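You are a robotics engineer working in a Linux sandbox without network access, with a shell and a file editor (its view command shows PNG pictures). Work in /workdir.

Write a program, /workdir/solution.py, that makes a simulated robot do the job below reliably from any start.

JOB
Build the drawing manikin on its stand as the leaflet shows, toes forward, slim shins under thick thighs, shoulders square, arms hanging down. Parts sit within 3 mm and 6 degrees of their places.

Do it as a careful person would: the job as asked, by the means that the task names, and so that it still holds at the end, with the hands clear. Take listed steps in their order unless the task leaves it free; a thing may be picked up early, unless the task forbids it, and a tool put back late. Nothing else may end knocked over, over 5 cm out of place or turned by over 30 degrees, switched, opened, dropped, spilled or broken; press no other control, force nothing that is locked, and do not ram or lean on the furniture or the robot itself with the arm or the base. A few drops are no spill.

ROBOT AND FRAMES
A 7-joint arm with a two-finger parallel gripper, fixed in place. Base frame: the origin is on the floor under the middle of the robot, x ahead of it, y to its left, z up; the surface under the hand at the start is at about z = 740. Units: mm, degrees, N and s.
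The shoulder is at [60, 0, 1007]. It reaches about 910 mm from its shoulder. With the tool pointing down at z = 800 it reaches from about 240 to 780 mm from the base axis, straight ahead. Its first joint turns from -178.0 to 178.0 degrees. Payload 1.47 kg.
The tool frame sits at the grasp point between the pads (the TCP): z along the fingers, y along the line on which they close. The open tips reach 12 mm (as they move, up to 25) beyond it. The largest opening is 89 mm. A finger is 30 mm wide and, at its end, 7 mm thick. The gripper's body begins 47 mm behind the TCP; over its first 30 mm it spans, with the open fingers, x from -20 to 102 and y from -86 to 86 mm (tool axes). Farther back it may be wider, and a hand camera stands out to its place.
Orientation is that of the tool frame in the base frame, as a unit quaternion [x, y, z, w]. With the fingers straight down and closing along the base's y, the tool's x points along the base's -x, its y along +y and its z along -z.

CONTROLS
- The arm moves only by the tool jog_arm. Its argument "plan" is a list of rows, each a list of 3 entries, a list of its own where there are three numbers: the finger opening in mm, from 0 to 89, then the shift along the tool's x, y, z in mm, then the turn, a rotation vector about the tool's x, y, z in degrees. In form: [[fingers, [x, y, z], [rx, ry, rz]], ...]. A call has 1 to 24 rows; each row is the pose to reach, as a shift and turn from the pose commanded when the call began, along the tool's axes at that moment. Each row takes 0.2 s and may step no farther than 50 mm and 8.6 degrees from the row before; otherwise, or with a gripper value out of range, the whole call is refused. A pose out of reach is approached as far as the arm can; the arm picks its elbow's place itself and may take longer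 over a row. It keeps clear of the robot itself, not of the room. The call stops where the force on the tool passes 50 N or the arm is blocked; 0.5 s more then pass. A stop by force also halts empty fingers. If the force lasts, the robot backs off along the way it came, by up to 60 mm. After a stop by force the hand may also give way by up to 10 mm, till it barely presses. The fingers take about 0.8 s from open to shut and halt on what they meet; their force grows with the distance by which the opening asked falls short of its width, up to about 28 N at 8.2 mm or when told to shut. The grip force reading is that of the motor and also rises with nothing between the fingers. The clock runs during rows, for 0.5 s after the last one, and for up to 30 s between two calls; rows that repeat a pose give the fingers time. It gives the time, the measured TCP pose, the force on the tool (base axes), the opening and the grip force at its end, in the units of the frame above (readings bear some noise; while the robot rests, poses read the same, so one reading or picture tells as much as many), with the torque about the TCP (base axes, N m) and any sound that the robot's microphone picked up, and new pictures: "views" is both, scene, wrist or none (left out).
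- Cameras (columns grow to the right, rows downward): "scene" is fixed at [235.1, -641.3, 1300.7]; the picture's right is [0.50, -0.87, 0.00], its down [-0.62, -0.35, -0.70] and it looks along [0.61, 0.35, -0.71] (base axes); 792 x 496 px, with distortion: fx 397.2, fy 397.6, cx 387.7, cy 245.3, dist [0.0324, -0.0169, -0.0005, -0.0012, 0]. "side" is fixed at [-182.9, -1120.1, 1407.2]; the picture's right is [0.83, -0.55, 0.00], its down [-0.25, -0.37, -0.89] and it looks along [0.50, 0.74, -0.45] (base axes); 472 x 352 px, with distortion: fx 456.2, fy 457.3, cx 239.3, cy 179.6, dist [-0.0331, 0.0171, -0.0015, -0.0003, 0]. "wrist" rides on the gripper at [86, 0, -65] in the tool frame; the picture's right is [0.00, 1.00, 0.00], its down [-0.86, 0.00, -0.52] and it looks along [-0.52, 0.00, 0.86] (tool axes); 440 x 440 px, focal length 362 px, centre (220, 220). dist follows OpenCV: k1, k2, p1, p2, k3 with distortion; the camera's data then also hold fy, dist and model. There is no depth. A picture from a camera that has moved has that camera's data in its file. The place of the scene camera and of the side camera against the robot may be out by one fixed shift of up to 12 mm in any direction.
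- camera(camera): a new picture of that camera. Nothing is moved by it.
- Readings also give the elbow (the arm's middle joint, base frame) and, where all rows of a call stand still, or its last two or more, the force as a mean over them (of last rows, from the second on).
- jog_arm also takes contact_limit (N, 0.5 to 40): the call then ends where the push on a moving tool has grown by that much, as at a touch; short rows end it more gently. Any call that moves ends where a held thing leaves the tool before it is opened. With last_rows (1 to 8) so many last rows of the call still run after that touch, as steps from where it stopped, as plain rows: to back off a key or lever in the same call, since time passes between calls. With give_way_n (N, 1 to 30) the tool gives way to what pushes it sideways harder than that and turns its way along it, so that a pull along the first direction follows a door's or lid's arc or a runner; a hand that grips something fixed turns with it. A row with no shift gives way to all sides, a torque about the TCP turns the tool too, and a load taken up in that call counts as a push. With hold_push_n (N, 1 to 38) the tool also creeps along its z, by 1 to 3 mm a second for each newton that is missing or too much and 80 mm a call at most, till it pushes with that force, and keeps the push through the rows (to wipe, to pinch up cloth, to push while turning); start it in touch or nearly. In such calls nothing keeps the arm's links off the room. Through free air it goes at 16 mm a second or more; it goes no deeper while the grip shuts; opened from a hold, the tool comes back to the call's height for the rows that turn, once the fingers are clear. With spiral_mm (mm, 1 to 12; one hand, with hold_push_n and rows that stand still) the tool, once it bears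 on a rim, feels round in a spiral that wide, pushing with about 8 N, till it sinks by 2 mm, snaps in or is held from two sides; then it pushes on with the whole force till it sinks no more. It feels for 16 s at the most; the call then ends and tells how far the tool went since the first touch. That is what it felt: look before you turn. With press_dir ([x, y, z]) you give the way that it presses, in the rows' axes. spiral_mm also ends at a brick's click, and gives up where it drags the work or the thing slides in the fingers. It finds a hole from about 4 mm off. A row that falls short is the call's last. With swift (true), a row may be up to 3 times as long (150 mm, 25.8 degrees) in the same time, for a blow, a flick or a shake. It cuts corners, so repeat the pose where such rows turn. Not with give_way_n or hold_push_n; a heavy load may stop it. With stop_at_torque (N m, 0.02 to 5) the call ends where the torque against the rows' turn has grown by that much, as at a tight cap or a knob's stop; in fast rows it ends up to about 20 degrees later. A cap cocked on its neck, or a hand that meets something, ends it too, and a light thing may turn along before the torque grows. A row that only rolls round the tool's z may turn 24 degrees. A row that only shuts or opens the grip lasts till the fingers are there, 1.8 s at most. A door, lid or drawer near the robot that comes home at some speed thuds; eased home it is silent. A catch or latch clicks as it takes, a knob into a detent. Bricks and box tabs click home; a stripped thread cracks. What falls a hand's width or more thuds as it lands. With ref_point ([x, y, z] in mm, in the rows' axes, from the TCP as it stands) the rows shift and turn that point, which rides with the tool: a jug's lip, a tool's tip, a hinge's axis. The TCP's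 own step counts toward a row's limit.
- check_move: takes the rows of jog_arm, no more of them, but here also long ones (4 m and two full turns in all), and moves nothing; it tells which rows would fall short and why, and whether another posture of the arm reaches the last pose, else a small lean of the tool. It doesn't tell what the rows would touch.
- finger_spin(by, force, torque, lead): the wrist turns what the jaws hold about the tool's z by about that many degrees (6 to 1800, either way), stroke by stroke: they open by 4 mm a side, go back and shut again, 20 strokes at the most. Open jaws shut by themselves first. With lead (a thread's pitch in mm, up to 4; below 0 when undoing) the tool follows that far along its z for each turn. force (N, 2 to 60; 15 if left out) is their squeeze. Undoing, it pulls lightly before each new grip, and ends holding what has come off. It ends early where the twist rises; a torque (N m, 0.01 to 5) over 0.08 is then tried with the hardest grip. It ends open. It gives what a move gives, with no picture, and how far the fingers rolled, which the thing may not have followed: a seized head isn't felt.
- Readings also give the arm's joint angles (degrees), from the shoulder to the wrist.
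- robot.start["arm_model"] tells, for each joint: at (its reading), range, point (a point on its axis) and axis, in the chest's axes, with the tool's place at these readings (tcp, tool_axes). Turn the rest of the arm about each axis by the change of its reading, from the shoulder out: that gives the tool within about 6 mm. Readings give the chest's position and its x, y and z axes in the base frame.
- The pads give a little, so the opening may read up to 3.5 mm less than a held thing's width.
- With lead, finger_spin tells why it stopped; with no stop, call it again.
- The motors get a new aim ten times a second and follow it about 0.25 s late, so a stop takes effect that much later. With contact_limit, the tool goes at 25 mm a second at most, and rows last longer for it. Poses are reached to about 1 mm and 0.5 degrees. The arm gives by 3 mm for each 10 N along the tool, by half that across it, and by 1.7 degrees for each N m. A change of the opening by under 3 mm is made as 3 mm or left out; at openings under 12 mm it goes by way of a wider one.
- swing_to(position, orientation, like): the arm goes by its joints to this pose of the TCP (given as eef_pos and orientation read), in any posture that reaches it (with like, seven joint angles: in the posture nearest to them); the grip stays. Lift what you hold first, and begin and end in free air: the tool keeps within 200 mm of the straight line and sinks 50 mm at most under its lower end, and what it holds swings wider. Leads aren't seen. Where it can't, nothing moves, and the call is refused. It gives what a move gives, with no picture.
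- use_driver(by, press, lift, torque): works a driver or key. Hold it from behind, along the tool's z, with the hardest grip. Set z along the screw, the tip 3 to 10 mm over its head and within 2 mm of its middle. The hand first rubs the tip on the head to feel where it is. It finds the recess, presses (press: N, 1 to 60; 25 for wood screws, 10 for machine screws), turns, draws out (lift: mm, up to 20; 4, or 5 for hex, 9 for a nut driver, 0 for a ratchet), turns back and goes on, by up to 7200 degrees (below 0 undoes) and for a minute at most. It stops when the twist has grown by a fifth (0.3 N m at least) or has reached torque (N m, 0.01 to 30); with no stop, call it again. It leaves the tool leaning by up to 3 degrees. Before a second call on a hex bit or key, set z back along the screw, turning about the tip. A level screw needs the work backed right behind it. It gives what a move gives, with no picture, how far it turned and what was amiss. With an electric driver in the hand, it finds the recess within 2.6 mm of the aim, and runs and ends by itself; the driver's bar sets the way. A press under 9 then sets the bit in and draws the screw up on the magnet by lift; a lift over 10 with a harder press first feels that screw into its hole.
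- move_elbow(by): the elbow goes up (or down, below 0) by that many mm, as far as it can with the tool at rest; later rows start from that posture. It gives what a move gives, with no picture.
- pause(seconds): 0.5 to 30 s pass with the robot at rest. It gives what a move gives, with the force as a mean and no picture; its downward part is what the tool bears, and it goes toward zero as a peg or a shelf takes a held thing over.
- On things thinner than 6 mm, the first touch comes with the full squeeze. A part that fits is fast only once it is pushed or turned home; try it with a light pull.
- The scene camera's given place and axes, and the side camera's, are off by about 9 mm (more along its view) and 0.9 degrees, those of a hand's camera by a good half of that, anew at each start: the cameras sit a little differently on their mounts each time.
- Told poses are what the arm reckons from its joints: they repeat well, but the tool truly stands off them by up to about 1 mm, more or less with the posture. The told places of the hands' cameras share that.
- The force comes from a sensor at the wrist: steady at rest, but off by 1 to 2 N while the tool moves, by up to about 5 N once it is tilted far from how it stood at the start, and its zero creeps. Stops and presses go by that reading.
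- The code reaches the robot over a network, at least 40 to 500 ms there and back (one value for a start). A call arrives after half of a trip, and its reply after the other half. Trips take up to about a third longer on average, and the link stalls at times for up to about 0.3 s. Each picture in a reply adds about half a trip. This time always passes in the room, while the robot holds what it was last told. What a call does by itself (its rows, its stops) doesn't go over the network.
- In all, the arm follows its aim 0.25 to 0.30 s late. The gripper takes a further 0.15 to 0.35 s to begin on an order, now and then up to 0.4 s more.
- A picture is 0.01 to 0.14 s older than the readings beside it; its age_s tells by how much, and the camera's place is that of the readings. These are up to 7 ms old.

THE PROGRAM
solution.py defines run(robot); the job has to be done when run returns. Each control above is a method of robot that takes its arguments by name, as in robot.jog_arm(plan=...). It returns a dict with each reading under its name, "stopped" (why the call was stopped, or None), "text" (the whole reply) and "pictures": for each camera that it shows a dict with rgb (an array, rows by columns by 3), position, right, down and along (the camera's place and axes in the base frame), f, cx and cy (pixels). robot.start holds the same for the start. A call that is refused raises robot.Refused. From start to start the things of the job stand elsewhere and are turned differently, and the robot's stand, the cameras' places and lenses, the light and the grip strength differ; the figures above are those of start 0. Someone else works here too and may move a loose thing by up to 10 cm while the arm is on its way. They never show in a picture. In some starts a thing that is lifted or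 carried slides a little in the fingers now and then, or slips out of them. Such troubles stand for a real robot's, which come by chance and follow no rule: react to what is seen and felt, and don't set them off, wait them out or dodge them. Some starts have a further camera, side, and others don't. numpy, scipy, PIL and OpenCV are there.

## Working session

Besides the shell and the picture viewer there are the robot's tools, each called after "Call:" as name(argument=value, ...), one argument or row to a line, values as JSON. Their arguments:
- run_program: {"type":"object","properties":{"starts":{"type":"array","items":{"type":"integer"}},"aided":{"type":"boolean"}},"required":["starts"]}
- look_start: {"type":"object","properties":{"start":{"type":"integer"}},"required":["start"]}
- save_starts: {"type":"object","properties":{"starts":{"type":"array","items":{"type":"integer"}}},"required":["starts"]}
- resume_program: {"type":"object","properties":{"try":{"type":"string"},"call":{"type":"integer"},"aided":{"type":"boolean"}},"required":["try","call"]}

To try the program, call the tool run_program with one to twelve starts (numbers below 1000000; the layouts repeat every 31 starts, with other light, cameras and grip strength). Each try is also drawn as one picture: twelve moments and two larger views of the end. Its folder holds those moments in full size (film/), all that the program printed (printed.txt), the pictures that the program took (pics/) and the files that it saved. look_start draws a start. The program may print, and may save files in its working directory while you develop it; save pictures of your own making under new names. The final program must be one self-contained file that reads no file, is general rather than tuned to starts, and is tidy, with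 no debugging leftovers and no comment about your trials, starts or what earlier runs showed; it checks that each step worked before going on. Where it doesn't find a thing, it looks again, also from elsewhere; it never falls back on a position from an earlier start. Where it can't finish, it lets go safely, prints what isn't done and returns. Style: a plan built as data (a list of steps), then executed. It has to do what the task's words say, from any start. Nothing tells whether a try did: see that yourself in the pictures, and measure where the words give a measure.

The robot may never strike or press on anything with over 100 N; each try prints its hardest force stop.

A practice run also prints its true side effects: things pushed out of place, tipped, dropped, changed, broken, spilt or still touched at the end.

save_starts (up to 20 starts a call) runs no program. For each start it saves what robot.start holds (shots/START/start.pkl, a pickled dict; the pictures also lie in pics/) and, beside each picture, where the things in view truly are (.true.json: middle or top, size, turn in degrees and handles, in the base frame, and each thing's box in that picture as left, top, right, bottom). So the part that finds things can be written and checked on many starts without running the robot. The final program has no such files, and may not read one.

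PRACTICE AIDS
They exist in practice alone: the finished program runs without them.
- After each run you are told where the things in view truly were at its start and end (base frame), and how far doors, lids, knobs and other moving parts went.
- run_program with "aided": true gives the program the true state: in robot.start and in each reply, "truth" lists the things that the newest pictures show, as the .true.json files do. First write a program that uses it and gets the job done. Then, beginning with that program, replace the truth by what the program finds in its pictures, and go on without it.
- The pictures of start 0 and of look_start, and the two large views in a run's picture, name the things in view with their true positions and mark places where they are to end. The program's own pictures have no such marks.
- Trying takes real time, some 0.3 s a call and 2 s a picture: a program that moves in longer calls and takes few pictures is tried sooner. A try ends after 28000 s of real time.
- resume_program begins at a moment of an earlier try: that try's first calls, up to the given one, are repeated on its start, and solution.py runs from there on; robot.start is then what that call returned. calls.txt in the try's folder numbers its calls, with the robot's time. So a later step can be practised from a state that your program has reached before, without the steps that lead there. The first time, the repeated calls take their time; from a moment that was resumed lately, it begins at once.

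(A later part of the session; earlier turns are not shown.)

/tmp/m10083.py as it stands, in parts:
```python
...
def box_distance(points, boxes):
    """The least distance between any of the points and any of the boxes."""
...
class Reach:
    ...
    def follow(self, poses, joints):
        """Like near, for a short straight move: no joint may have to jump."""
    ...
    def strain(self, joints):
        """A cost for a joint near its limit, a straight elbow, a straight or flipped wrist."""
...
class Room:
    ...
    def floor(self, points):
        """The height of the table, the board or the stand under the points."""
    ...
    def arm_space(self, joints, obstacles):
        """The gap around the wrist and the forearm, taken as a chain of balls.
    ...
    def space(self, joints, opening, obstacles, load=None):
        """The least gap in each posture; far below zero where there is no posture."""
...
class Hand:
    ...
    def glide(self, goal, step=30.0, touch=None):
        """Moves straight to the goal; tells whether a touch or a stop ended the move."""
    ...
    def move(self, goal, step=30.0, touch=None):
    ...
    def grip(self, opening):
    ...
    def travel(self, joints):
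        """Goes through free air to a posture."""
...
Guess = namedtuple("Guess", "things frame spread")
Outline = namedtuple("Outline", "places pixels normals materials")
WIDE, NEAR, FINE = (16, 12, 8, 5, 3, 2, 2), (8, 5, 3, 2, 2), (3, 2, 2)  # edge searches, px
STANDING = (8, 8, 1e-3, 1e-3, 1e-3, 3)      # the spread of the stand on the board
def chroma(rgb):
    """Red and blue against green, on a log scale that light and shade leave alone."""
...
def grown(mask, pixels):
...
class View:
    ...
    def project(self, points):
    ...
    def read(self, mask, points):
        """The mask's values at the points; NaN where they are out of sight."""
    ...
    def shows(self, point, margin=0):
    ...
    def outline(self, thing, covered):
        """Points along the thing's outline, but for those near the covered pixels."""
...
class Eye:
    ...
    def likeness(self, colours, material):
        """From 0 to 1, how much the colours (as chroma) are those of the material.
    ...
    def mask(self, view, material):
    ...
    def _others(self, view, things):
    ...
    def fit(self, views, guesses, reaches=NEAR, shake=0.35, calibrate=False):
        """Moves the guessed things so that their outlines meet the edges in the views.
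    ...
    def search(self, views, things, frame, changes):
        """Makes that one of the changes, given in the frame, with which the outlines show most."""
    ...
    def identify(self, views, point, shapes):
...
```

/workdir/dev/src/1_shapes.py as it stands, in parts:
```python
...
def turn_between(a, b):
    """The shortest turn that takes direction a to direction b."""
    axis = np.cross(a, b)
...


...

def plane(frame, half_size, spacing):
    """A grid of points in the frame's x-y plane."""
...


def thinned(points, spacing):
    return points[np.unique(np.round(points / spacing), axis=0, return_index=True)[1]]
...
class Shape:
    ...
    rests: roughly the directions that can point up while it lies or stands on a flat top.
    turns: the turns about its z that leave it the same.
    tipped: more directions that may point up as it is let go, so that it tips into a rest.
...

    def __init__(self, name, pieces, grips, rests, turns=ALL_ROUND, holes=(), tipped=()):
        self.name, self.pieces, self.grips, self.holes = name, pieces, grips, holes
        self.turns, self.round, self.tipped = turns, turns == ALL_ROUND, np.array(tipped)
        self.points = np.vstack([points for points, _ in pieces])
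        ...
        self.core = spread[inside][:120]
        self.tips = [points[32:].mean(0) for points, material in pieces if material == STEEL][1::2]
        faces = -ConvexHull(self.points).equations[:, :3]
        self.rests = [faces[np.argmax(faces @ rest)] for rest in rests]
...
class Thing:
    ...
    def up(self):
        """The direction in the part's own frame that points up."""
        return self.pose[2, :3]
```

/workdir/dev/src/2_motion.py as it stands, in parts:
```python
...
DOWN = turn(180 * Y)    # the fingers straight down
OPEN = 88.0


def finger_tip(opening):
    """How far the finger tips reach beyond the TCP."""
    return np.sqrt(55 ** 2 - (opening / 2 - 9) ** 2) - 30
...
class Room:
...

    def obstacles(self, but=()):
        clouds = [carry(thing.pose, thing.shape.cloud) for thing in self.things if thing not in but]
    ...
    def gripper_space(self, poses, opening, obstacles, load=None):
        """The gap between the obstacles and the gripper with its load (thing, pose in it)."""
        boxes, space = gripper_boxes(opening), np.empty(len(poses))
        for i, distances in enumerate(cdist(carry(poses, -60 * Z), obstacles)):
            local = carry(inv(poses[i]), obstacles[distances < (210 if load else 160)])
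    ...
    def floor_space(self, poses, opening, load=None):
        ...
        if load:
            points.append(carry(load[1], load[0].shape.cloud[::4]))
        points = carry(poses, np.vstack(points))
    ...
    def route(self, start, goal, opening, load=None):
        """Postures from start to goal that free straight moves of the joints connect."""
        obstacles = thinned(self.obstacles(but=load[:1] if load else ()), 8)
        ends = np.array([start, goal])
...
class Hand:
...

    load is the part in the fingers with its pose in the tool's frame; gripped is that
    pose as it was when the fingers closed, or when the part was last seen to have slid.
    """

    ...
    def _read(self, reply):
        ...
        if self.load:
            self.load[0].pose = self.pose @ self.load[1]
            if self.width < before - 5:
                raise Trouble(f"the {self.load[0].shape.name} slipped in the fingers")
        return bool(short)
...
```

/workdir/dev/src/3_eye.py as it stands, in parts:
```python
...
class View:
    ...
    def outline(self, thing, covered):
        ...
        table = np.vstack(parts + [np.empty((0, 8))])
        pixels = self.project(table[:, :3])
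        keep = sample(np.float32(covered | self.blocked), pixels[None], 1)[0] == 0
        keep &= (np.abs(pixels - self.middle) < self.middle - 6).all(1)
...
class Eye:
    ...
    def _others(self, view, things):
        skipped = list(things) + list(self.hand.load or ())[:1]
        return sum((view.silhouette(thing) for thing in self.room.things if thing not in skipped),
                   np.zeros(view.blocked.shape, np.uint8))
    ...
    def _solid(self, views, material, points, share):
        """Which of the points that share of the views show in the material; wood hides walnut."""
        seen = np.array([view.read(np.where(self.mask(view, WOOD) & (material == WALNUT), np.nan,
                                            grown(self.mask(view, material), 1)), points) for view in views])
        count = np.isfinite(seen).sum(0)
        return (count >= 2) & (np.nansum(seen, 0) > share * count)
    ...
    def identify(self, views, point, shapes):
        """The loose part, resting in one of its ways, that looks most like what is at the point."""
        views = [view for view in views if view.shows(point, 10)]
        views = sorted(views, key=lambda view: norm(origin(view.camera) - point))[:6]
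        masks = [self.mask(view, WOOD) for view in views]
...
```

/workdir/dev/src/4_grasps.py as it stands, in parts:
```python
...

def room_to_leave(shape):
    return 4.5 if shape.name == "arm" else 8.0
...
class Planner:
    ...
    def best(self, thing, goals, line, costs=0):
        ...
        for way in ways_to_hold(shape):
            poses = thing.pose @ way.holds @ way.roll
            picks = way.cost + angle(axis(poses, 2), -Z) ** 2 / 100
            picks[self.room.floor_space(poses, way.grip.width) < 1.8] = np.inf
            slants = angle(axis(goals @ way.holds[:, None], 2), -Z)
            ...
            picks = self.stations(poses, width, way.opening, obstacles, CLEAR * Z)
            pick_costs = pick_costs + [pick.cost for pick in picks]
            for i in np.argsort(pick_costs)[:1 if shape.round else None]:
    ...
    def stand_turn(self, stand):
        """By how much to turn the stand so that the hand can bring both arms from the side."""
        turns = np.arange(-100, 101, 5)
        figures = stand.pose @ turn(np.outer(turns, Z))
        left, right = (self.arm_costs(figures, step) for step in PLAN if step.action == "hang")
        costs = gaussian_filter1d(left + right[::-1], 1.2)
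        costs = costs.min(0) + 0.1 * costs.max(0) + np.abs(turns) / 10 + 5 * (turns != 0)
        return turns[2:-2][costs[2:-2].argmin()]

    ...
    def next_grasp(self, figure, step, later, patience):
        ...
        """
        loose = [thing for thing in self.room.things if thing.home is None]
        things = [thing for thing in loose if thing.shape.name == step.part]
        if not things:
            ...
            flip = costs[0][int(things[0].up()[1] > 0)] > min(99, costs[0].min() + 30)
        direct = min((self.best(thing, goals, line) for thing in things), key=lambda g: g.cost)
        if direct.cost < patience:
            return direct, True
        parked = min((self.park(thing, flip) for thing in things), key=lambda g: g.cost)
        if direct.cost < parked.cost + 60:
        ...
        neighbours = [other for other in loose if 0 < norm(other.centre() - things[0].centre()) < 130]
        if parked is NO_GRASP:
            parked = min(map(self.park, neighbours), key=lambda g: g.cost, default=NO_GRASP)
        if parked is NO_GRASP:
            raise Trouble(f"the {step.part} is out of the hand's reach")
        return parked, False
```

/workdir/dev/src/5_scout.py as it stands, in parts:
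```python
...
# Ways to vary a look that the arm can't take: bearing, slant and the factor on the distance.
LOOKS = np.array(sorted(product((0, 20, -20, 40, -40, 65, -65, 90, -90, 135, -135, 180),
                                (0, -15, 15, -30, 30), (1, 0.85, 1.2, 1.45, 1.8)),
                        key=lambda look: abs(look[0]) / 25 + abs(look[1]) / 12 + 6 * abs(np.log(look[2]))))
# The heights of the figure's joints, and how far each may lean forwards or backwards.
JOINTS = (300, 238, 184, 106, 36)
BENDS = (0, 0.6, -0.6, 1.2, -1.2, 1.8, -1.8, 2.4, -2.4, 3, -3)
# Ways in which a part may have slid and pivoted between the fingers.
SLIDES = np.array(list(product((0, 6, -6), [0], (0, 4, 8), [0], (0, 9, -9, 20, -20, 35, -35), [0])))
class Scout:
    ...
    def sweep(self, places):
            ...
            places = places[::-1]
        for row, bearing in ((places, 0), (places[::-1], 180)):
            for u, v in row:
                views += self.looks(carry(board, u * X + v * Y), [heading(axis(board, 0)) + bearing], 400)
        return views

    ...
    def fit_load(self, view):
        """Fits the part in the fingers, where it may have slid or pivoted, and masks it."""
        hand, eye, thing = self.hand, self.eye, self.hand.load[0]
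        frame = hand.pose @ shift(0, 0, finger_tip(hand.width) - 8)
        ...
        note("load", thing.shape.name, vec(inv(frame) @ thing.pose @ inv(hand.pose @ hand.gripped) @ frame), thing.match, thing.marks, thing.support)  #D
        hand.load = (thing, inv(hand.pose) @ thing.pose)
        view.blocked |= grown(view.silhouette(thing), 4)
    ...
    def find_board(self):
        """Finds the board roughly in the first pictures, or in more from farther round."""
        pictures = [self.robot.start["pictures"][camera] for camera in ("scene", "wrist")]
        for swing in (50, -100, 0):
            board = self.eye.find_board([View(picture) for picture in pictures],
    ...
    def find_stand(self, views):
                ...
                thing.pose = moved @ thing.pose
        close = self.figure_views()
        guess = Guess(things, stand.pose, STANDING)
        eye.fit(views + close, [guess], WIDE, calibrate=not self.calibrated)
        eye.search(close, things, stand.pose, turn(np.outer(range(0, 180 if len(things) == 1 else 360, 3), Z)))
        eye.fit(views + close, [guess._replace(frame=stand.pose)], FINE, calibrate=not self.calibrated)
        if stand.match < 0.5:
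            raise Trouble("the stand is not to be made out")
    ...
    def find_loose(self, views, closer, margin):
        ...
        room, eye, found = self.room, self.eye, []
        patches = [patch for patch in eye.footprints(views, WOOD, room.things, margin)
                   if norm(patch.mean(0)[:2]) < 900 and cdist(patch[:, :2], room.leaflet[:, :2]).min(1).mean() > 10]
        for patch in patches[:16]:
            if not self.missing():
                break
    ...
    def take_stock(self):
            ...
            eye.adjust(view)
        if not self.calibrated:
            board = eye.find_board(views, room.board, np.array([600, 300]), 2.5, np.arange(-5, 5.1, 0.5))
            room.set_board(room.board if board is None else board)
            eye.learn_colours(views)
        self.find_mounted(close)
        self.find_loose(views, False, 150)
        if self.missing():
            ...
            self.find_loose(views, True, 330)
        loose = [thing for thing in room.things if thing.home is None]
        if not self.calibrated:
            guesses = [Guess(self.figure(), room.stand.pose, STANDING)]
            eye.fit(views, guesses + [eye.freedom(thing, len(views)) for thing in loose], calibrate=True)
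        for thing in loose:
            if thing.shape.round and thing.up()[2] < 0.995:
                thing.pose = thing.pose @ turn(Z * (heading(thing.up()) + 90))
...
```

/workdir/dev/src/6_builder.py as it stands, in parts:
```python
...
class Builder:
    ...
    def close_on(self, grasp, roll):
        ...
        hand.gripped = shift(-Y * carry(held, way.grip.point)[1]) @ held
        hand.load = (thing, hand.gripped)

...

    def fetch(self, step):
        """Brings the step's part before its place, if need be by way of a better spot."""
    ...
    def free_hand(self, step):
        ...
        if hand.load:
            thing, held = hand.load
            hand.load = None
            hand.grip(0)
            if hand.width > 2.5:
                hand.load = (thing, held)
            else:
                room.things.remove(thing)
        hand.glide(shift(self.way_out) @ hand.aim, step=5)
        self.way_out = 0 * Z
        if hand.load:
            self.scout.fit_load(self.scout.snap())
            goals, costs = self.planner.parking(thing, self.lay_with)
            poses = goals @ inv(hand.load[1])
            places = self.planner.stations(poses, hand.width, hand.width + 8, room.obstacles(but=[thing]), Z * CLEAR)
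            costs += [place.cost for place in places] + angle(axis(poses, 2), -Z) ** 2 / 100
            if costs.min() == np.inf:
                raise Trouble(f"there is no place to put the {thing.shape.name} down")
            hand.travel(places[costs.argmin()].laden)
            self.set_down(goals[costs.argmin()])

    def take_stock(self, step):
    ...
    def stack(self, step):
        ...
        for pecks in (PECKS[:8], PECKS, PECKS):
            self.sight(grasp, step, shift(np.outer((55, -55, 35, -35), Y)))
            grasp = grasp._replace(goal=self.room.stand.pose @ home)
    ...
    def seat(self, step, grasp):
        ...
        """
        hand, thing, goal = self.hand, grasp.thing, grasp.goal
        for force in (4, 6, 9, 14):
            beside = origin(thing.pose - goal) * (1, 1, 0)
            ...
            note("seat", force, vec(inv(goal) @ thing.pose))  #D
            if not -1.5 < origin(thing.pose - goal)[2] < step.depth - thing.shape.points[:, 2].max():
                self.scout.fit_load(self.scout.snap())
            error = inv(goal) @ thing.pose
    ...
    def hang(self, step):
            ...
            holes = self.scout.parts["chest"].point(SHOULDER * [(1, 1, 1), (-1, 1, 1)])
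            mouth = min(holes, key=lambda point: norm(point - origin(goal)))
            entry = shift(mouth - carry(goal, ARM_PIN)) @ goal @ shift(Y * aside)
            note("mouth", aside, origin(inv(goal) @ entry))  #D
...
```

View /tmp/a.png

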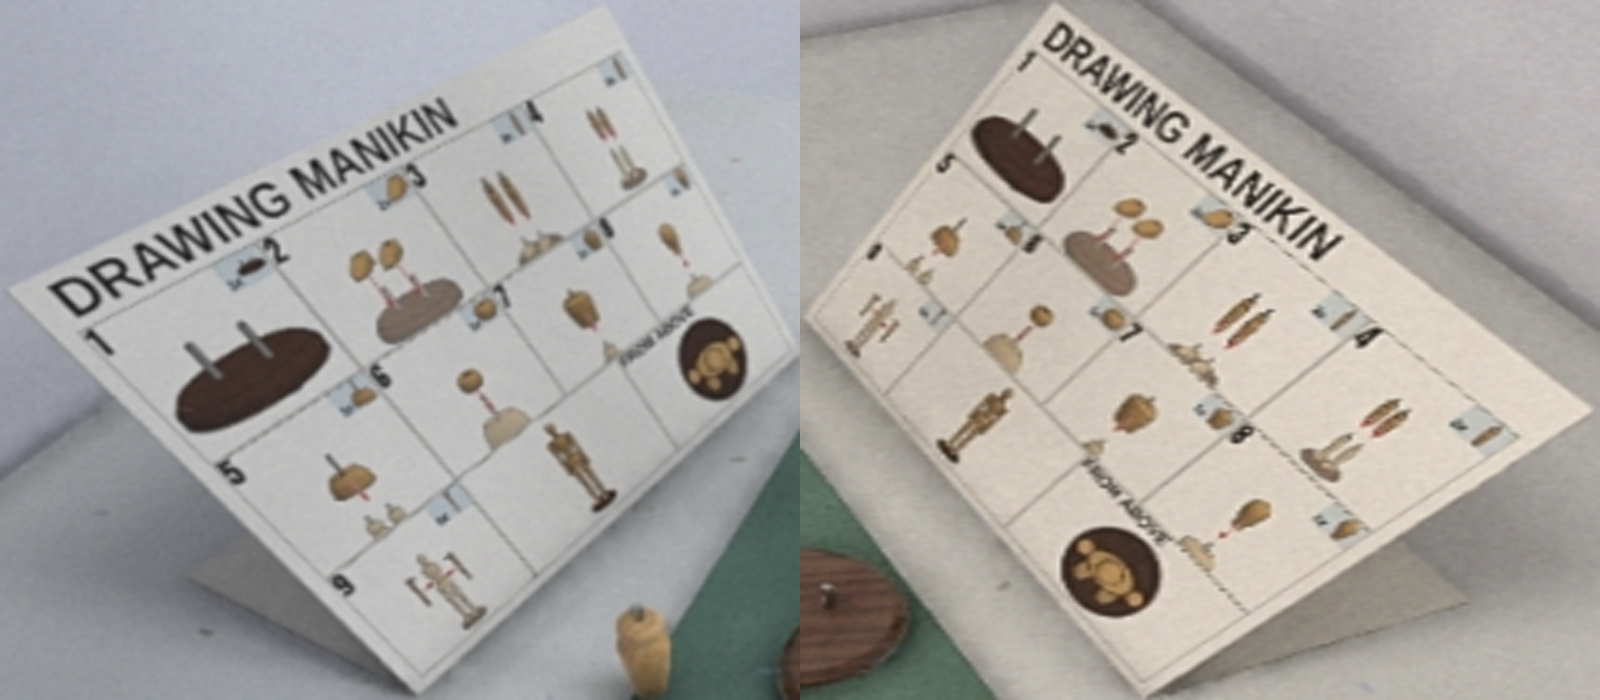

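```bash
cd /workdir; python - <<'E'
import json,glob,numpy as np,pickle,re,os
for d in sorted(glob.glob('runs/03[126]_*')):
    T={}
    for f in sorted(glob.glob(d+'/v/*.pkl'))[:14]:
        for t in pickle.load(open(f,'rb'))['truth'] or []: T[t['name']]=t
    E={}
    for f in sorted(glob.glob(d+'/v/*.pkl'))[-4:]:
        for t in pickle.load(open(f,'rb'))['truth'] or []: E[t['name']]=t
    D=pickle.load(open(f,'rb')); B=D['board']; by=np.degrees(np.arctan2(B[1,0],B[0,0]))
    st=T['manikin stand']; w=lambda a:(a+180)%360-180
    fig=[t for t in D['things'] if t[0]=='stand'][0][1]; fy=np.degrees(np.arctan2(fig[1,0],fig[0,0]))
    tn=re.findall(r' turn (\S+)',open(d+'/notes.txt').read())
    print(d[5:],'board %.0f'%by,'stand-board %.0f'%w(st['yaw']-by),'turns',tn,'figure-board %.0f'%w(fy-by), 'figure-stand(end) %.0f'%w(fy-E.get('manikin stand',st)['yaw']))
E
```

```text
031_start1 board -46 stand-board 78 turns ['35', '5'] figure-board 19 figure-stand(end) -135
031_start10 board -45 stand-board -130 turns ['-10'] figure-board 39 figure-stand(end) 180
031_start13 board -46 stand-board 0 turns ['-45', '0', '0'] figure-board -46 figure-stand(end) -0
031_start14 board -47 stand-board 18 turns ['60'] figure-board 80 figure-stand(end) 0
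031_start2 board -46 stand-board -160 turns ['0', '0', '0'] figure-board 27 figure-stand(end) -179
031_start20 board -46 stand-board -166 turns ['70'] figure-board 83 figure-stand(end) 180
031_start21 board -45 stand-board -34 turns ['-15', '-10'] figure-board -39 figure-stand(end) -0
031_start25 board -45 stand-board -154 turns ['80'] figure-board -73 figure-stand(end) 1
031_start3 board -92 stand-board 153 turns ['-40'] figure-board -67 figure-stand(end) -180
031_start30 board -46 stand-board 102 turns ['-25'] figure-board 76 figure-stand(end) -0
031_start7 board -44 stand-board -178 turns ['80'] figure-board -97 figure-stand(end) 1
031_start8 board -45 stand-board -123 turns ['20', '0'] figure-board 62 figure-stand(end) 178
032_start1 board -46 stand-board 78 turns ['35'] figure-board -66 figure-stand(end) -179
032_start10 board -45 stand-board -130 turns ['-10', '0'] figure-board 40 figure-stand(end) 180
032_start11 board -44 stand-board -78 turns ['0'] figure-board -77 figure-stand(end) 1
032_start13 board -46 stand-board 0 turns ['-45'] figure-board -44 figure-stand(end) -0
032_start15 board -44 stand-board 0 turns ['-50'] figure-board -49 figure-stand(end) 1
032_start16 board -46 stand-board 170 turns ['-60'] figure-board -69 figure-stand(end) 180
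032_start17 board -46 stand-board 94 turns ['10'] figure-board -77 figure-stand(end) 180
032_start18 board -44 stand-board -84 turns ['0'] figure-board -83 figure-stand(end) 0
032_start19 board -45 stand-board 105 turns ['-25', '0'] figure-board -99 figure-stand(end) -179
032_start2 board -46 stand-board -160 turns ['0'] figure-board 21 figure-stand(end) -180
032_start21 board -45 stand-board -34 turns ['-15'] figure-board -49 figure-stand(end) -0
032_start25 board -45 stand-board -154 turns ['75'] figure-board 103 figure-stand(end) -179
036_start43 board -47 stand-board 37 turns ['25'] figure-board 61 figure-stand(end) -0
036_start53 board -45 stand-board -43 turns ['-50'] figure-board -94 figure-stand(end) 0
036_start54 board -45 stand-board 47 turns ['20', '30'] figure-board 59 figure-stand(end) 1
036_start55 board -45 stand-board 74 turns ['0'] figure-board 74 figure-stand(end) 0
036_start57 board -91 stand-board 116 turns ['-25'] figure-board -90 figure-stand(end) 180
036_start58 board -92 stand-board -15 turns ['-80'] figure-board -95 figure-stand(end) -1
036_start59 board -46 stand-board -175 turns ['65'] figure-board 70 figure-stand(end) -179
036_start60 board -44 stand-board -72 turns ['20'] figure-board -51 figure-stand(end) 0
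036_start62 board -89 stand-board -177 turns ['55', '0', '0'] figure-board 49 figure-stand(end) -180
036_start66 board -45 stand-board -152 turns ['50'] figure-board 80 figure-stand(end) -179
036_start67 board -44 stand-board 105 turns ['-35'] figure-board 72 figure-stand(end) 1
036_start71 board -92 stand-board 75 turns ['-15'] figure-board 59 figure-stand(end) 0
```

```bash
cd /workdir/dev; cp -r src src_036; cat rep.py; awk 'length>100 && !/#D$/ {print FILENAME":"FNR": "length": "$0}' src/*.py | sed 's/^src\///'; python -m pyflakes --version; python -m pycodestyle --version
```

```text
def rep(f,*pairs):
    f='/workdir/dev/src/'+[n for n in __import__('os').listdir('/workdir/dev/src') if n.startswith(str(f))][0]
    s=open(f).read()
    for a,b in zip(pairs[::2],pairs[1::2]):
        assert s.count(a)==1,(f,s.count(a),a); s=s.replace(a,b)
    open(f,'w').write(s)
def between(f,a,b,new):
    f='/workdir/dev/src/'+[n for n in __import__('os').listdir('/workdir/dev/src') if n.startswith(str(f))][0]
    s=open(f).read(); assert s.count(a)==1,(s.count(a),a); i=s.index(a); j=s.index(b,i+1) if b else len(s)
    open(f,'w').write(s[:i]+new+s[j:])
2_motion.py:139: 101:         return height + STAND_TOP * (norm((points - origin(self.stand.pose))[..., :2], axis=-1) < 53)
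2_motion.py:145: 108:         thing.pose = shift(*lowest[:2], self.floor(thing.centre())) @ righting @ shift(-lowest) @ thing.pose
2_motion.py:158: 101:                 space[i] = min(space[i], box_distance(carry(inv(load[1]), local), load[0].shape.box))
3_eye.py:49: 105:         return flat * (1 + self.bend[0] * square + self.bend[1] * square ** 2) * self.focal + self.middle
3_eye.py:103: 101:             asked = keep & (table[:, 6] != number) & ((table[:, 7] == 0) | (table[:, 5] == material))
3_eye.py:156: 101:         seen = np.array([[view.read(view.chroma[..., i], points) for i in (0, 1)] for view in views])
3_eye.py:175: 102:         alike = self.likeness(view.chroma, material) > {WOOD: 0.68, WALNUT: 0.9, STEEL: 0.5}[material]
3_eye.py:192: 112:                            [self.likeness(tints[..., :2], kind) for kind in (WOOD, WALNUT)], -3 * tints[..., 2])
3_eye.py:193: 105:         drop = np.max([inside[:, start:start - 20] for start in (0, 3, 6, 9)], axis=0) - inside[:, 19:-1]
3_eye.py:196: 107:         best = (sharpness * np.clip(drop, 0, 0.5) * np.exp(-0.5 * (offsets[14:-6] / reach) ** 2)).argmax(1)
3_eye.py:231: 104:                            + [guess.spread for guess in guesses] + [(shake,) * 3 + (0.3,)] * len(views))
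3_eye.py:241: 108:                     np.add.at(tally[thing], (1 * (outline.materials > WALNUT), 1 * (np.abs(miss) < 1.3)), 1)
3_eye.py:267: 104:         poses, others = [thing.pose for thing in things], [self._others(view, things) for view in views]
3_eye.py:321: 109:                                             grown(self.mask(view, material), 1)), points) for view in views])
4_grasps.py:36: 102:                 ways += [Way(cost + 6 * abs(roll), grip, opening, holds, about(pivot, turn(X * roll)))
4_grasps.py:70: 102:         poses, gaps = poses[numbers], np.minimum(gaps[numbers], room.arm_space(joints, obstacles) - 5)
4_grasps.py:72: 107:         for end, fingers in ((self.hover(poses, opening), opening), (shift(line[numbers]) @ poses, width)):
4_grasps.py:75: 101:                 posture = reach.follow(shift(share * (origin(end) - origin(poses))) @ poses, posture)
4_grasps.py:113: 102:                     cost, j, place = min(zip(totals[worth] + [p.cost for p in places], worth, places))
4_grasps.py:124: 102:         costs = [[[place.cost for place in self.stations(goals @ hold, width, width, obstacles, line)]
4_grasps.py:141: 105:         for way in sorted(ways_to_hold(stand.shape), key=lambda way: way.cost + 99 * way.holds[0, 2, 2]):
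4_grasps.py:143: 102:                 stations = self.stations(poses @ hold, way.grip.width, way.opening, obstacles, 30 * Z)
4_grasps.py:145: 105:                         and np.abs(np.diff([station.laden for station in stations], axis=0)).max() < 45):
4_grasps.py:158: 107:                 picks = self.stations(thing.pose @ way.holds, way.grip.width, way.opening, obstacles, line)
4_grasps.py:180: 106:         spot_costs = 2 * np.maximum(radius + 50 - gaps, 0) + np.abs(norm(spots[:, :2], axis=1) - 520) / 10
4_grasps.py:184: 109:             for rest, yaw, drop in product([up, *shape.rests, *shape.tipped], range(0, 360, 45), (0, 9, 18)):
4_grasps.py:225: 102:         neighbours = [other for other in loose if 0 < norm(other.centre() - things[0].centre()) < 130]
5_scout.py:8: 107:                         key=lambda look: abs(look[0]) / 25 + abs(look[1]) / 12 + 6 * abs(np.log(look[2]))))
5_scout.py:61: 106:                 views += self.looks(carry(board, u * X + v * Y), [heading(axis(board, 0)) + bearing], 400)
5_scout.py:83: 108:         self.fit_bent(views, start, max(BENDS, key=lambda bend: supports[bend] - 15 * abs(bend)), stand_too)
5_scout.py:97: 107:                 guesses.append(Guess([thing], thing.pose @ shift(ARM_PIN * Z), (1, 0.3, 0.3, 5, 1.5, 0.1)))
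5_scout.py:157: 111:             pictures += [self.robot.camera(camera=camera)["pictures"][camera] for camera in ("scene", "wrist")]
5_scout.py:180: 111:         eye.search(close, things, stand.pose, turn(np.outer(range(0, 180 if len(things) == 1 else 360, 3), Z)))
5_scout.py:181: 103:         eye.fit(views + close, [guess._replace(frame=stand.pose)], FINE, calibrate=not self.calibrated)
5_scout.py:199: 102:         self.room.things = [thing for thing in self.room.things if thing.home is None] + self.figure()
5_scout.py:211: 116:                    if norm(patch.mean(0)[:2]) < 900 and cdist(patch[:, :2], room.leaflet[:, :2]).min(1).mean() > 10]
5_scout.py:218: 105:                 along = (patch - points[0]) @ np.linalg.svd(patch - points[0], full_matrices=False)[2][0]
5_scout.py:220: 111:             thing = max((eye.identify(views, point, list(self.missing())) for point in points), key=eye.credit)
5_scout.py:242: 105:             board = eye.find_board(views, room.board, np.array([600, 300]), 2.5, np.arange(-5, 5.1, 0.5))
5_scout.py:250: 117:             views += self.sweep([(-620, 0), (-400, 260), (-300, -260), (0, -260), (300, -260), (400, 260), (620, 0)])
5_scout.py:255: 105:             eye.fit(views, guesses + [eye.freedom(thing, len(views)) for thing in loose], calibrate=True)
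6_builder.py:6: 106: PECKS = np.vstack([np.zeros((2, 3))] + [carry(turn(np.outer(turns, Z)), X * radius) for radius, turns in (
6_builder.py:20: 105:         return [step for step in PLAN if step.name not in (self.scout.parts if step.part else self.done)]
6_builder.py:117: 104:         free = joints[room.space(joints, hand.width, room.obstacles(but=[grasp.thing]), hand.load) > 12]
6_builder.py:171: 117:             places = self.planner.stations(poses, hand.width, hand.width + 8, room.obstacles(but=[thing]), Z * CLEAR)
6_builder.py:230: 101:             if self.feel_for_pin(self.over_pins(step, grasp.goal), pecks) and self.seat(step, grasp):
6_builder.py:232: 113:             hand.move(shift(Z * origin(grasp.place.pose + shift(self.way_out) - hand.aim)[2]) @ hand.aim, step=6)
6_builder.py:239: 106:         tips = np.array([min(map(owner.point, owner.shape.tips), key=lambda tip: norm(tip - origin(goal)))
6_builder.py:241: 103:         twist = wrap(heading(tips[0] - tips[-1]) - heading(axis(goal, 0)), 180) if len(tips) > 1 else 0
6_builder.py:277: 101:             if not -1.5 < origin(thing.pose - goal)[2] < step.depth - thing.shape.points[:, 2].max():
python3.13: No module named pyflakes
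python3.13: No module named pycodestyle
```

```bash
cd /workdir/dev; cat > tmp/e1.py <<'E'
import sys; sys.path.insert(0,'/workdir/dev')
from rep import *
rep(1,'''        return self.pose[2, :3]

''','''        return self.pose[2, :3]
''') if open('/workdir/dev/src/1_shapes.py').read().endswith('\n\n') else None
rep(1,'''def plane(frame, half_size, spacing):''','''def shifts(direction, distances):
    return shift(np.outer(distances, direction))


def turns(direction, degrees):
    return turn(np.outer(degrees, direction))


def plane(frame, half_size, spacing):''')
rep(2,'''        return height + STAND_TOP * (norm((points - origin(self.stand.pose))[..., :2], axis=-1) < 53)
''','''        on_stand = norm((points - origin(self.stand.pose))[..., :2], axis=-1) < 53
        return height + STAND_TOP * on_stand
''',
'''        thing.pose = shift(*lowest[:2], self.floor(thing.centre())) @ righting @ shift(-lowest) @ thing.pose
''','''        landing = shift(*lowest[:2], self.floor(thing.centre()))
        thing.pose = landing @ righting @ shift(-lowest) @ thing.pose
''',
'''                space[i] = min(space[i], box_distance(carry(inv(load[1]), local), load[0].shape.box))
''','''                local = carry(inv(load.pose), local)
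                space[i] = min(space[i], box_distance(local, load.thing.shape.box))
''',
'''with its load (thing, pose in it)."""''','''with its load."""''',
'''carry(load[1], load[0].shape.cloud[::4])''','''carry(load.pose, load.thing.shape.cloud[::4])''',
'''but=load[:1] if load else ()''','''but=[load.thing] if load else ()''',
'''            self.load[0].pose = self.pose @ self.load[1]
''','''            self.load.thing.pose = self.pose @ self.load.pose
''',
'''{self.load[0].shape.name}''','''{self.load.thing.shape.name}''',
'''OPEN = 88.0
''','''OPEN = 88.0

# The part in the fingers, with its pose in the tool's frame.
Load = namedtuple("Load", "thing pose")
''',
'''    load is the part in the fingers with its pose in the tool's frame; gripped is that
    pose as it was when the fingers closed, or when the part was last seen to have slid.
''','''    gripped is the load's pose as it was when the fingers closed, or when the part was
    last seen to have slid.
''')
rep(3,'''        return flat * (1 + self.bend[0] * square + self.bend[1] * square ** 2) * self.focal + self.middle
''','''        stretch = 1 + self.bend[0] * square + self.bend[1] * square ** 2
        return flat * stretch * self.focal + self.middle
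''',
'''        pixels = self.project(table[:, :3])
        keep =''','''        places, outward, (materials, numbers, in_front) = table[:, :3], table[:, 3:5], table.T[5:]
        pixels = self.project(places)
        keep =''',
'''            asked = keep & (table[:, 6] != number) & ((table[:, 7] == 0) | (table[:, 5] == material))
            gaps = [((pixels[asked] + out * table[asked, 3:5]) @ normals.T - limits).max(1)
                    for out in (0.02, 2.5)]
            keep[asked] = np.min(gaps, axis=0) > np.where(table[asked, 5] < material, 2, 0)
        return Outline(table[keep, :3], pixels[keep], table[keep, 3:5], table[keep, 5])
''','''            asked = keep & (numbers != number) & ((in_front == 0) | (materials == material))
            gaps = [((pixels[asked] + out * outward[asked]) @ normals.T - limits).max(1)
                    for out in (0.02, 2.5)]
            keep[asked] = np.min(gaps, axis=0) > np.where(materials[asked] < material, 2, 0)
        return Outline(places[keep], pixels[keep], outward[keep], materials[keep])
''',
'''        seen = np.array([[view.read(view.chroma[..., i], points) for i in (0, 1)] for view in views])
''','''        seen = np.array([[view.read(view.chroma[..., i], points) for i in (0, 1)]
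                         for view in views])
''',
'''        alike = self.likeness(view.chroma, material) > {WOOD: 0.68, WALNUT: 0.9, STEEL: 0.5}[material]
''','''        least = {WOOD: 0.68, WALNUT: 0.9, STEEL: 0.5}[material]
        alike = self.likeness(view.chroma, material) > least
''',
'''                           [self.likeness(tints[..., :2], kind) for kind in (WOOD, WALNUT)], -3 * tints[..., 2])
        drop = np.max([inside[:, start:start - 20] for start in (0, 3, 6, 9)], axis=0) - inside[:, 19:-1]
        drop = np.where(kinds == STEEL, reach <= 5, drop)
''','''                           [self.likeness(tints[..., :2], kind) for kind in (WOOD, WALNUT)],
                           default=-3 * tints[..., 2])
        before = np.max([inside[:, start:start - 20] for start in (0, 3, 6, 9)], axis=0)
        drop = np.where(kinds == STEEL, reach <= 5, before - inside[:, 19:-1])
''',
'''        best = (sharpness * np.clip(drop, 0, 0.5) * np.exp(-0.5 * (offsets[14:-6] / reach) ** 2)).argmax(1)
''','''        nearness = np.exp(-0.5 * (offsets[14:-6] / reach) ** 2)
        best = (sharpness * np.clip(drop, 0, 0.5) * nearness).argmax(1)
''',
'''        skipped = list(things) + list(self.hand.load or ())[:1]
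''','''        skipped = list(things) + ([self.hand.load.thing] if self.hand.load else [])
''',
'''                           + [guess.spread for guess in guesses] + [(shake,) * 3 + (0.3,)] * len(views))
''','''                           + [guess.spread for guess in guesses]
                           + [(shake, shake, shake, 0.3)] * len(views))
''',
'''                    np.add.at(tally[thing], (1 * (outline.materials > WALNUT), 1 * (np.abs(miss) < 1.3)), 1)
''','''                    is_mark, is_found = outline.materials > WALNUT, np.abs(miss) < 1.3
                    np.add.at(tally[thing], (1 * is_mark, 1 * is_found), 1)
''',
'''        poses, others = [thing.pose for thing in things], [self._others(view, things) for view in views]
''','''        poses = [thing.pose for thing in things]
        others = [self._others(view, things) for view in views]
''',
'''        seen = np.array([view.read(np.where(self.mask(view, WOOD) & (material == WALNUT), np.nan,
                                            grown(self.mask(view, material), 1)), points) for view in views])
''','''        masks = [np.where(self.mask(view, WOOD) & (material == WALNUT), np.nan,
                          grown(self.mask(view, material), 1)) for view in views]
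        seen = np.array([view.read(mask, points) for view, mask in zip(views, masks)])
''',
'''        views = [view for view in views if view.shows(point, 10)]
''','''        views = [view for view in views if view.shows(point, 10)] or views
''')
rep(4,'''                ways += [Way(cost + 6 * abs(roll), grip, opening, holds, about(pivot, turn(X * roll)))
                         for roll in rolls]
''','''                for roll in rolls:
                    askew = about(pivot, turn(X * roll))
                    ways.append(Way(cost + 6 * abs(roll), grip, opening, holds, askew))
''',
'''        poses, gaps = poses[numbers], np.minimum(gaps[numbers], room.arm_space(joints, obstacles) - 5)
        costs, ends = reach.strain(joints), []
        for end, fingers in ((self.hover(poses, opening), opening), (shift(line[numbers]) @ poses, width)):
            posture = joints
            for share in (0.25, 0.55, 1):
                posture = reach.follow(shift(share * (origin(end) - origin(poses))) @ poses, posture)
''','''        gaps = np.minimum(gaps[numbers], room.arm_space(joints, obstacles) - 5)
        poses, costs, ends = poses[numbers], reach.strain(joints), []
        to_hover = origin(self.hover(poses, opening) - poses)
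        for way_out, fingers in ((to_hover, opening), (line[numbers], width)):
            posture = joints
            for share in (0.25, 0.55, 1):
                posture = reach.follow(shift(share * way_out) @ poses, posture)
''',
'''                    cost, j, place = min(zip(totals[worth] + [p.cost for p in places], worth, places))
''','''                    sums = totals[worth] + [place.cost for place in places]
                    cost, j, place = min(zip(sums, worth, places))
''',
'''        costs = [[[place.cost for place in self.stations(goals @ hold, width, width, obstacles, line)]
                  for hold in holds_of(grip, 90)] for grip in grips]
''','''        costs = [[costs_of(self.stations(goals @ hold, width, width, obstacles, line))
                  for hold in holds_of(grip, 90)] for grip in grips]
''',
'''                    sums = totals[worth] + [place.cost for place in places]
                    cost, j, place = min(zip(sums, worth, places))
''','''                    cost, j, place = min(zip(totals[worth] + costs_of(places), worth, places))
''',
'''pick_costs + [pick.cost for pick in picks]''','''pick_costs + costs_of(picks)''',
'''def room_to_leave(shape):''','''def costs_of(stations):
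    return np.array([station.cost for station in stations])


def cheapest(grasps):
    return min(grasps, key=lambda grasp: grasp.cost, default=NO_GRASP)


def room_to_leave(shape):''',
'''        for way in sorted(ways_to_hold(stand.shape), key=lambda way: way.cost + 99 * way.holds[0, 2, 2]):
            for hold in way.holds:
                stations = self.stations(poses @ hold, way.grip.width, way.opening, obstacles, 30 * Z)
                if (max(station.cost for station in stations) < np.inf
                        and np.abs(np.diff([station.laden for station in stations], axis=0)).max() < 45):
                    return Grasp(0, stand, way, hold, stations[0], stations[-1], poses[-1])
''','''        ways = sorted(ways_to_hold(stand.shape), key=lambda way: way.cost + 99 * way.holds[0, 2, 2])
        for way in ways:
            for hold in way.holds:
                stops = self.stations(poses @ hold, way.grip.width, way.opening, obstacles, 30 * Z)
                if (costs_of(stops).max() < np.inf
                        and np.abs(np.diff([stop.laden for stop in stops], axis=0)).max() < 45):
                    return Grasp(0, stand, way, hold, stops[0], stops[-1], poses[-1])
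''',
'''                picks = self.stations(thing.pose @ way.holds, way.grip.width, way.opening, obstacles, line)
''','''                poses = thing.pose @ way.holds
                picks = self.stations(poses, way.grip.width, way.opening, obstacles, line)
''',
'''        spot_costs = 2 * np.maximum(radius + 50 - gaps, 0) + np.abs(norm(spots[:, :2], axis=1) - 520) / 10
        goals, costs = [], []
''','''        awkwardness = np.abs(norm(spots[:, :2], axis=1) - 520) / 10
        spot_costs = 2 * np.maximum(radius + 50 - gaps, 0) + awkwardness
        rests, goals, costs = [up, *shape.rests, *shape.tipped], [], []
''',
'''product([up, *shape.rests, *shape.tipped], range(0, 360, 45), (0, 9, 18))''','''product(rests, range(0, 360, 45), (0, 9, 18))''',
'''min((self.best(thing, goals, line) for thing in things), key=lambda g: g.cost)''','''cheapest(self.best(thing, goals, line) for thing in things)''',
'''min((self.park(thing, flip) for thing in things), key=lambda g: g.cost)''','''cheapest(self.park(thing, flip) for thing in things)''',
'''        neighbours = [other for other in loose if 0 < norm(other.centre() - things[0].centre()) < 130]
        if parked is NO_GRASP:
            parked = min(map(self.park, neighbours), key=lambda g: g.cost, default=NO_GRASP)
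''','''        if parked is NO_GRASP:
            parked = cheapest(self.park(neighbour) for neighbour in loose
                              if 0 < norm(neighbour.centre() - things[0].centre()) < 130)
''',
'''        turns = np.arange(-100, 101, 5)
        figures = stand.pose @ turn(np.outer(turns, Z))
''','''        degrees = np.arange(-100, 101, 5)
        figures = stand.pose @ turn(np.outer(degrees, Z))
''',
'''np.abs(turns) / 10 + 5 * (turns != 0)
        return turns[2:-2][''','''np.abs(degrees) / 10 + 5 * (degrees != 0)
        return degrees[2:-2][''')
rep(5,'''LOOKS = np.array(sorted(product((0, 20, -20, 40, -40, 65, -65, 90, -90, 135, -135, 180),
                                (0, -15, 15, -30, 30), (1, 0.85, 1.2, 1.45, 1.8)),
                        key=lambda look: abs(look[0]) / 25 + abs(look[1]) / 12 + 6 * abs(np.log(look[2]))))
''','''LOOKS = np.array(sorted(
    product((0, 20, -20, 40, -40, 65, -65, 90, -90, 135, -135, 180),
            (0, -15, 15, -30, 30), (1, 0.85, 1.2, 1.45, 1.8)),
    key=lambda look: abs(look[0]) / 25 + abs(look[1]) / 12 + 6 * abs(np.log(look[2]))))
# Places round the board, in its frame, at which to look for a part that is not on it.
SURROUNDINGS = [(-620, 0), (-400, 260), (-300, -260), (0, -260), (300, -260), (400, 260), (620, 0)]
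''',
'''        for row, bearing in ((places, 0), (places[::-1], 180)):
            for u, v in row:
                views += self.looks(carry(board, u * X + v * Y), [heading(axis(board, 0)) + bearing], 400)
''','''        along = heading(axis(board, 0))
        for row, bearing in ((places, along), (places[::-1], along + 180)):
            for u, v in row:
                views += self.looks(carry(board, u * X + v * Y), [bearing], 400)
''',
'''        self.fit_bent(views, start, max(BENDS, key=lambda bend: supports[bend] - 15 * abs(bend)), stand_too)
''','''        likeliest = max(BENDS, key=lambda bend: supports[bend] - 15 * abs(bend))
        self.fit_bent(views, start, likeliest, stand_too)
''',
'''                guesses.append(Guess([thing], thing.pose @ shift(ARM_PIN * Z), (1, 0.3, 0.3, 5, 1.5, 0.1)))
''','''                shoulder = thing.pose @ shift(ARM_PIN * Z)
                guesses.append(Guess([thing], shoulder, (1, 0.3, 0.3, 5, 1.5, 0.1)))
''',
'''hand, eye, thing = self.hand, self.eye, self.hand.load[0]''','''hand, eye, thing = self.hand, self.eye, self.hand.load.thing''',
'''hand.load = (thing, inv(hand.pose) @ thing.pose)''','''hand.load = Load(thing, inv(hand.pose) @ thing.pose)''',
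'''        pictures = [self.robot.start["pictures"][camera] for camera in ("scene", "wrist")]
''','''        cameras = ("scene", "wrist")
        pictures = [self.robot.start["pictures"][name] for name in cameras]
''',
'''[self.robot.camera(camera=camera)["pictures"][camera] for camera in ("scene", "wrist")]''','''[self.robot.camera(camera=name)["pictures"][name] for name in cameras]''',
'''        close = self.figure_views()
        guess = Guess(things, stand.pose, STANDING)
        eye.fit(views + close, [guess], WIDE, calibrate=not self.calibrated)
        eye.search(close, things, stand.pose, turn(np.outer(range(0, 180 if len(things) == 1 else 360, 3), Z)))
        eye.fit(views + close, [guess._replace(frame=stand.pose)], FINE, calibrate=not self.calibrated)
''','''        close, first = self.figure_views(), not self.calibrated
        eye.fit(views + close, [Guess(things, stand.pose, STANDING)], WIDE, calibrate=first)
        period = 180 if len(things) == 1 else 360
        eye.search(close, things, stand.pose, turn(np.outer(range(0, period, 3), Z)))
        eye.fit(views + close, [Guess(things, stand.pose, STANDING)], FINE, calibrate=first)
''',
'''        self.room.things = [thing for thing in self.room.things if thing.home is None] + self.figure()
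''','''        self.room.things = self.room.loose() + self.figure()
''',
'''        patches = [patch for patch in eye.footprints(views, WOOD, room.things, margin)
                   if norm(patch.mean(0)[:2]) < 900 and cdist(patch[:, :2], room.leaflet[:, :2]).min(1).mean() > 10]
''','''        patches = [patch for patch in eye.footprints(views, WOOD, room.things, margin)
                   if norm(patch.mean(0)[:2]) < 900
                   and cdist(patch[:, :2], room.leaflet[:, :2]).min(1).mean() > 10]
''',
'''                along = (patch - points[0]) @ np.linalg.svd(patch - points[0], full_matrices=False)[2][0]
''','''                offsets = patch - points[0]
                along = offsets @ np.linalg.svd(offsets, full_matrices=False)[2][0]
''',
'''            thing = max((eye.identify(views, point, list(self.missing())) for point in points), key=eye.credit)
''','''            shapes = list(self.missing())
            thing = max((eye.identify(views, point, shapes) for point in points), key=eye.credit)
''',
'''            board = eye.find_board(views, room.board, np.array([600, 300]), 2.5, np.arange(-5, 5.1, 0.5))
''','''            yaws = np.arange(-5, 5.1, 0.5)
            board = eye.find_board(views, room.board, np.array([600, 300]), 2.5, yaws)
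''',
'''self.sweep([(-620, 0), (-400, 260), (-300, -260), (0, -260), (300, -260), (400, 260), (620, 0)])''','''self.sweep(SURROUNDINGS)''',
'''        loose = [thing for thing in room.things if thing.home is None]
        if not self.calibrated:
            guesses = [Guess(self.figure(), room.stand.pose, STANDING)]
            eye.fit(views, guesses + [eye.freedom(thing, len(views)) for thing in loose], calibrate=True)
        for thing in loose:
''','''        if not self.calibrated:
            guesses = [Guess(self.figure(), room.stand.pose, STANDING)]
            guesses += [eye.freedom(thing, len(views)) for thing in room.loose()]
            eye.fit(views, guesses, calibrate=True)
        for thing in room.loose():
''')
rep(2,'''    def obstacles(self, but=()):''','''    def loose(self):
        return [thing for thing in self.things if thing.home is None]

    def obstacles(self, but=()):''')
rep(4,'''        loose = [thing for thing in self.room.things if thing.home is None]
''','''        loose = self.room.loose()
''')
rep(6,'''PECKS = np.vstack([np.zeros((2, 3))] + [carry(turn(np.outer(turns, Z)), X * radius) for radius, turns in (
    (1.5, (0, 180, 60, 240, 120, 300)), (2.9, (0, 180, 36, 216, 144, 324, 72, 252, 108, 288)))])
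''','''PECKS = np.vstack([np.zeros((2, 3)),
                   carry(turns(Z, (0, 180, 60, 240, 120, 300)), 1.5 * X),
                   carry(turns(Z, (0, 180, 36, 216, 144, 324, 72, 252, 108, 288)), 2.9 * X)])
''',
'''        return [step for step in PLAN if step.name not in (self.scout.parts if step.part else self.done)]
''','''        return [step for step in PLAN
                if step.name not in (self.scout.parts if step.part else self.done)]
''',
'''        free = joints[room.space(joints, hand.width, room.obstacles(but=[grasp.thing]), hand.load) > 12]
''','''        obstacles = room.obstacles(but=[grasp.thing])
        free = joints[room.space(joints, hand.width, obstacles, hand.load) > 12]
''',
'''            thing, held = hand.load
            hand.load = None
            hand.grip(0)
            if hand.width > 2.5:
                hand.load = (thing, held)
            else:
                room.things.remove(thing)
        hand.glide(shift(self.way_out) @ hand.aim, step=5)
        self.way_out = 0 * Z
        if hand.load:
            self.scout.fit_load(self.scout.snap())
            goals, costs = self.planner.parking(thing, self.lay_with)
            poses = goals @ inv(hand.load[1])
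            places = self.planner.stations(poses, hand.width, hand.width + 8, room.obstacles(but=[thing]), Z * CLEAR)
            costs += [place.cost for place in places] + angle(axis(poses, 2), -Z) ** 2 / 100
            if costs.min() == np.inf:
                raise Trouble(f"there is no place to put the {thing.shape.name} down")
            hand.travel(places[costs.argmin()].laden)
            self.set_down(goals[costs.argmin()])
''','''            load, hand.load = hand.load, None
            hand.grip(0)
            if hand.width > 2.5:
                hand.load = load
            else:
                room.things.remove(load.thing)
        hand.glide(shift(self.way_out) @ hand.aim, step=5)
        self.way_out = 0 * Z
        if hand.load:
            self.put_aside()
''',
'''    def fetch(self, step):''','''    def put_aside(self):
        """Puts the part in the fingers on a free spot, however it sits in them."""
        hand, thing = self.hand, self.hand.load.thing
        self.scout.fit_load(self.scout.snap())
        goals, costs = self.planner.parking(thing, self.lay_with)
        poses, obstacles = goals @ inv(hand.load.pose), self.room.obstacles(but=[thing])
        places = self.planner.stations(poses, hand.width, hand.width + 8, obstacles, Z * CLEAR)
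        costs += costs_of(places) + angle(axis(poses, 2), -Z) ** 2 / 100
        if costs.min() == np.inf:
            raise Trouble(f"there is no place to put the {thing.shape.name} down")
        hand.travel(places[costs.argmin()].laden)
        self.set_down(goals[costs.argmin()])

    def fetch(self, step):''',
'''            if self.feel_for_pin(self.over_pins(step, grasp.goal), pecks) and self.seat(step, grasp):
                return self.finish(step, grasp)
            hand.move(shift(Z * origin(grasp.place.pose + shift(self.way_out) - hand.aim)[2]) @ hand.aim, step=6)
''','''            entry = self.over_pins(step, grasp.goal)
            if self.feel_for_pin(entry, pecks) and self.seat(step, grasp):
                return self.finish(step, grasp)
            rise = Z * origin(grasp.place.pose - hand.aim) + self.way_out
            hand.move(shift(rise) @ hand.aim, step=6)
''',
'''        tips = np.array([min(map(owner.point, owner.shape.tips), key=lambda tip: norm(tip - origin(goal)))
                         for owner in owners])
        twist = wrap(heading(tips[0] - tips[-1]) - heading(axis(goal, 0)), 180) if len(tips) > 1 else 0
''','''        tips = np.array([nearest(owner.point(owner.shape.tips), origin(goal)) for owner in owners])
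        across = tips[0] - tips[-1] if len(tips) > 1 else axis(goal, 0)
        twist = wrap(heading(across) - heading(axis(goal, 0)), 180)
''',
'''            mouth = min(holes, key=lambda point: norm(point - origin(goal)))
''','''            mouth = nearest(holes, origin(goal))
''',
'''            if not -1.5 < origin(thing.pose - goal)[2] < step.depth - thing.shape.points[:, 2].max():
''','''            if not -1.5 < origin(thing.pose - goal)[2] < step.depth - height:
''',
'''        hand, thing, goal = self.hand, grasp.thing, grasp.goal
        for force''','''        thing, goal, height = grasp.thing, grasp.goal, grasp.thing.shape.points[:, 2].max()
        for force''',
'''hand.load = (thing, hand.gripped)''','''hand.load = Load(thing, hand.gripped)''')
rep(1,'''def thinned(points, spacing):''','''def nearest(points, point):
    return points[norm(points - point, axis=1).argmin()]


def thinned(points, spacing):''',
'''        self.tips = [points[32:].mean(0) for points, material in pieces if material == STEEL][1::2]
''','''        steel = [points for points, material in pieces if material == STEEL]
        self.tips = np.array([points[len(CIRCLE):].mean(0) for points in steel[1::2]])
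''',
'''    turns: the turns about its z that leave it the same.''','''    symmetry: the turns about its z that leave it the same.''',
'''rests, turns=ALL_ROUND, holes=(), tipped=()):''','''rests, symmetry=ALL_ROUND, holes=(), tipped=()):''',
'''        self.turns, self.round, self.tipped = turns, turns == ALL_ROUND, np.array(tipped)''','''        self.symmetry, self.round, self.tipped = symmetry, symmetry == ALL_ROUND, np.array(tipped)''')
import re,os
for n in sorted(os.listdir('/workdir/dev/src')):
    f='/workdir/dev/src/'+n; s=open(f).read()
    s=s.replace('load[0]','load.thing').replace('load[1]','load.pose').replace('turns=(','symmetry=(').replace('].turns','].symmetry')
    # turn(np.outer(a, AXIS)) -> turns(AXIS, a)
    for old,new in (('turn(np.outer(','turns('),('shift(np.outer(','shifts(')):
        i=0
        while (i:=s.find(old,i))>=0:
            j=i+len(old); d=1; comma=None; k=j
            while d:
                c=s[k]; d+=c in '([' ; d-=c in ')]'
                if c==',' and d==1: comma=k
                k+=1
            assert s[k]==')'
            a,b=s[j:comma],s[comma+2:k-1]
            if a in('distances','degrees') and b=='direction': i=k; continue
            s=s[:i]+f'{new}{b}, {a})'+s[k+1:]
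    open(f,'w').write(s)
E
python tmp/e1.py; awk 'length>100 && !/#D$/ {print FILENAME":"FNR": "length": "$0}' src/*.py; grep -n "turns\|shifts" src/*.py | cut -c1-170; tail -c 200 src/1_shapes.py | cat -A | tail -4
```

```text
src/1_shapes.py:141:def shifts(direction, distances):
src/1_shapes.py:145:def turns(direction, degrees):
src/1_shapes.py:202:    symmetry: the turns about its z that leave it the same.
src/2_motion.py:68:            link = link @ shift(point) @ turns(direction, change) @ shift(-point)
src/3_eye.py:381:            self.search(views, [thing], thing.pose, turns(Z, np.arange(0, 360, 7.5)))
src/4_grasps.py:30:    frames = shift(grip.point) @ turns(Z, np.subtract(grip.directions, 90)) @ DOWN
src/4_grasps.py:141:        figures = stand.pose @ turns(Z, degrees)
src/4_grasps.py:150:        poses = stand.pose @ turns(Z, np.linspace(0, degrees, 6))
src/4_grasps.py:223:        goals = figure @ placed(step) @ turns(Z, SHAPES[step.part].symmetry)
src/5_scout.py:44:            poses = (shift(point) @ turns(Z, bearing + LOOKS[:, 0] + 90)
src/5_scout.py:45:                     @ turns(X, 180 - slant - LOOKS[:, 1])
src/5_scout.py:46:                     @ shifts(Z, -distance * LOOKS[:, 2]) @ inv(self.eye.mount()))
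src/5_scout.py:144:            eye.search([view], [thing], thing.pose, turns(Z, np.arange(-45, 46, 1.5)))
src/5_scout.py:168:        """Finds the stand with what it bears; returns closer views of it."""
src/5_scout.py:187:        eye.search(close, things, stand.pose, turns(Z, range(0, period, 3)))
src/6_builder.py:7:                   carry(turns(Z, (0, 180, 60, 240, 120, 300)), 1.5 * X),
src/6_builder.py:8:                   carry(turns(Z, (0, 180, 36, 216, 144, 324, 72, 252, 108, 288)), 2.9 * X)])
src/6_builder.py:234:            self.sight(grasp, step, shifts(Y, (55, -55, 35, -35)))
src/6_builder.py:306:        eye.search([view], [thing], grasp.goal, shifts(Z, np.arange(0, step.depth, 0.7)))
src/6_builder.py:322:        offsets = shift(15, 0, -10) @ turns(inward, (32, 24, 16, 8, 0))
src/6_builder.py:364:        scout.eye.search([view], upper, arm.pose, shifts(X, np.arange(1, -21, -0.4)))
$
    def up(self):$
        """The direction in the part's own frame that points up."""$
        return self.pose[2, :3]$
```

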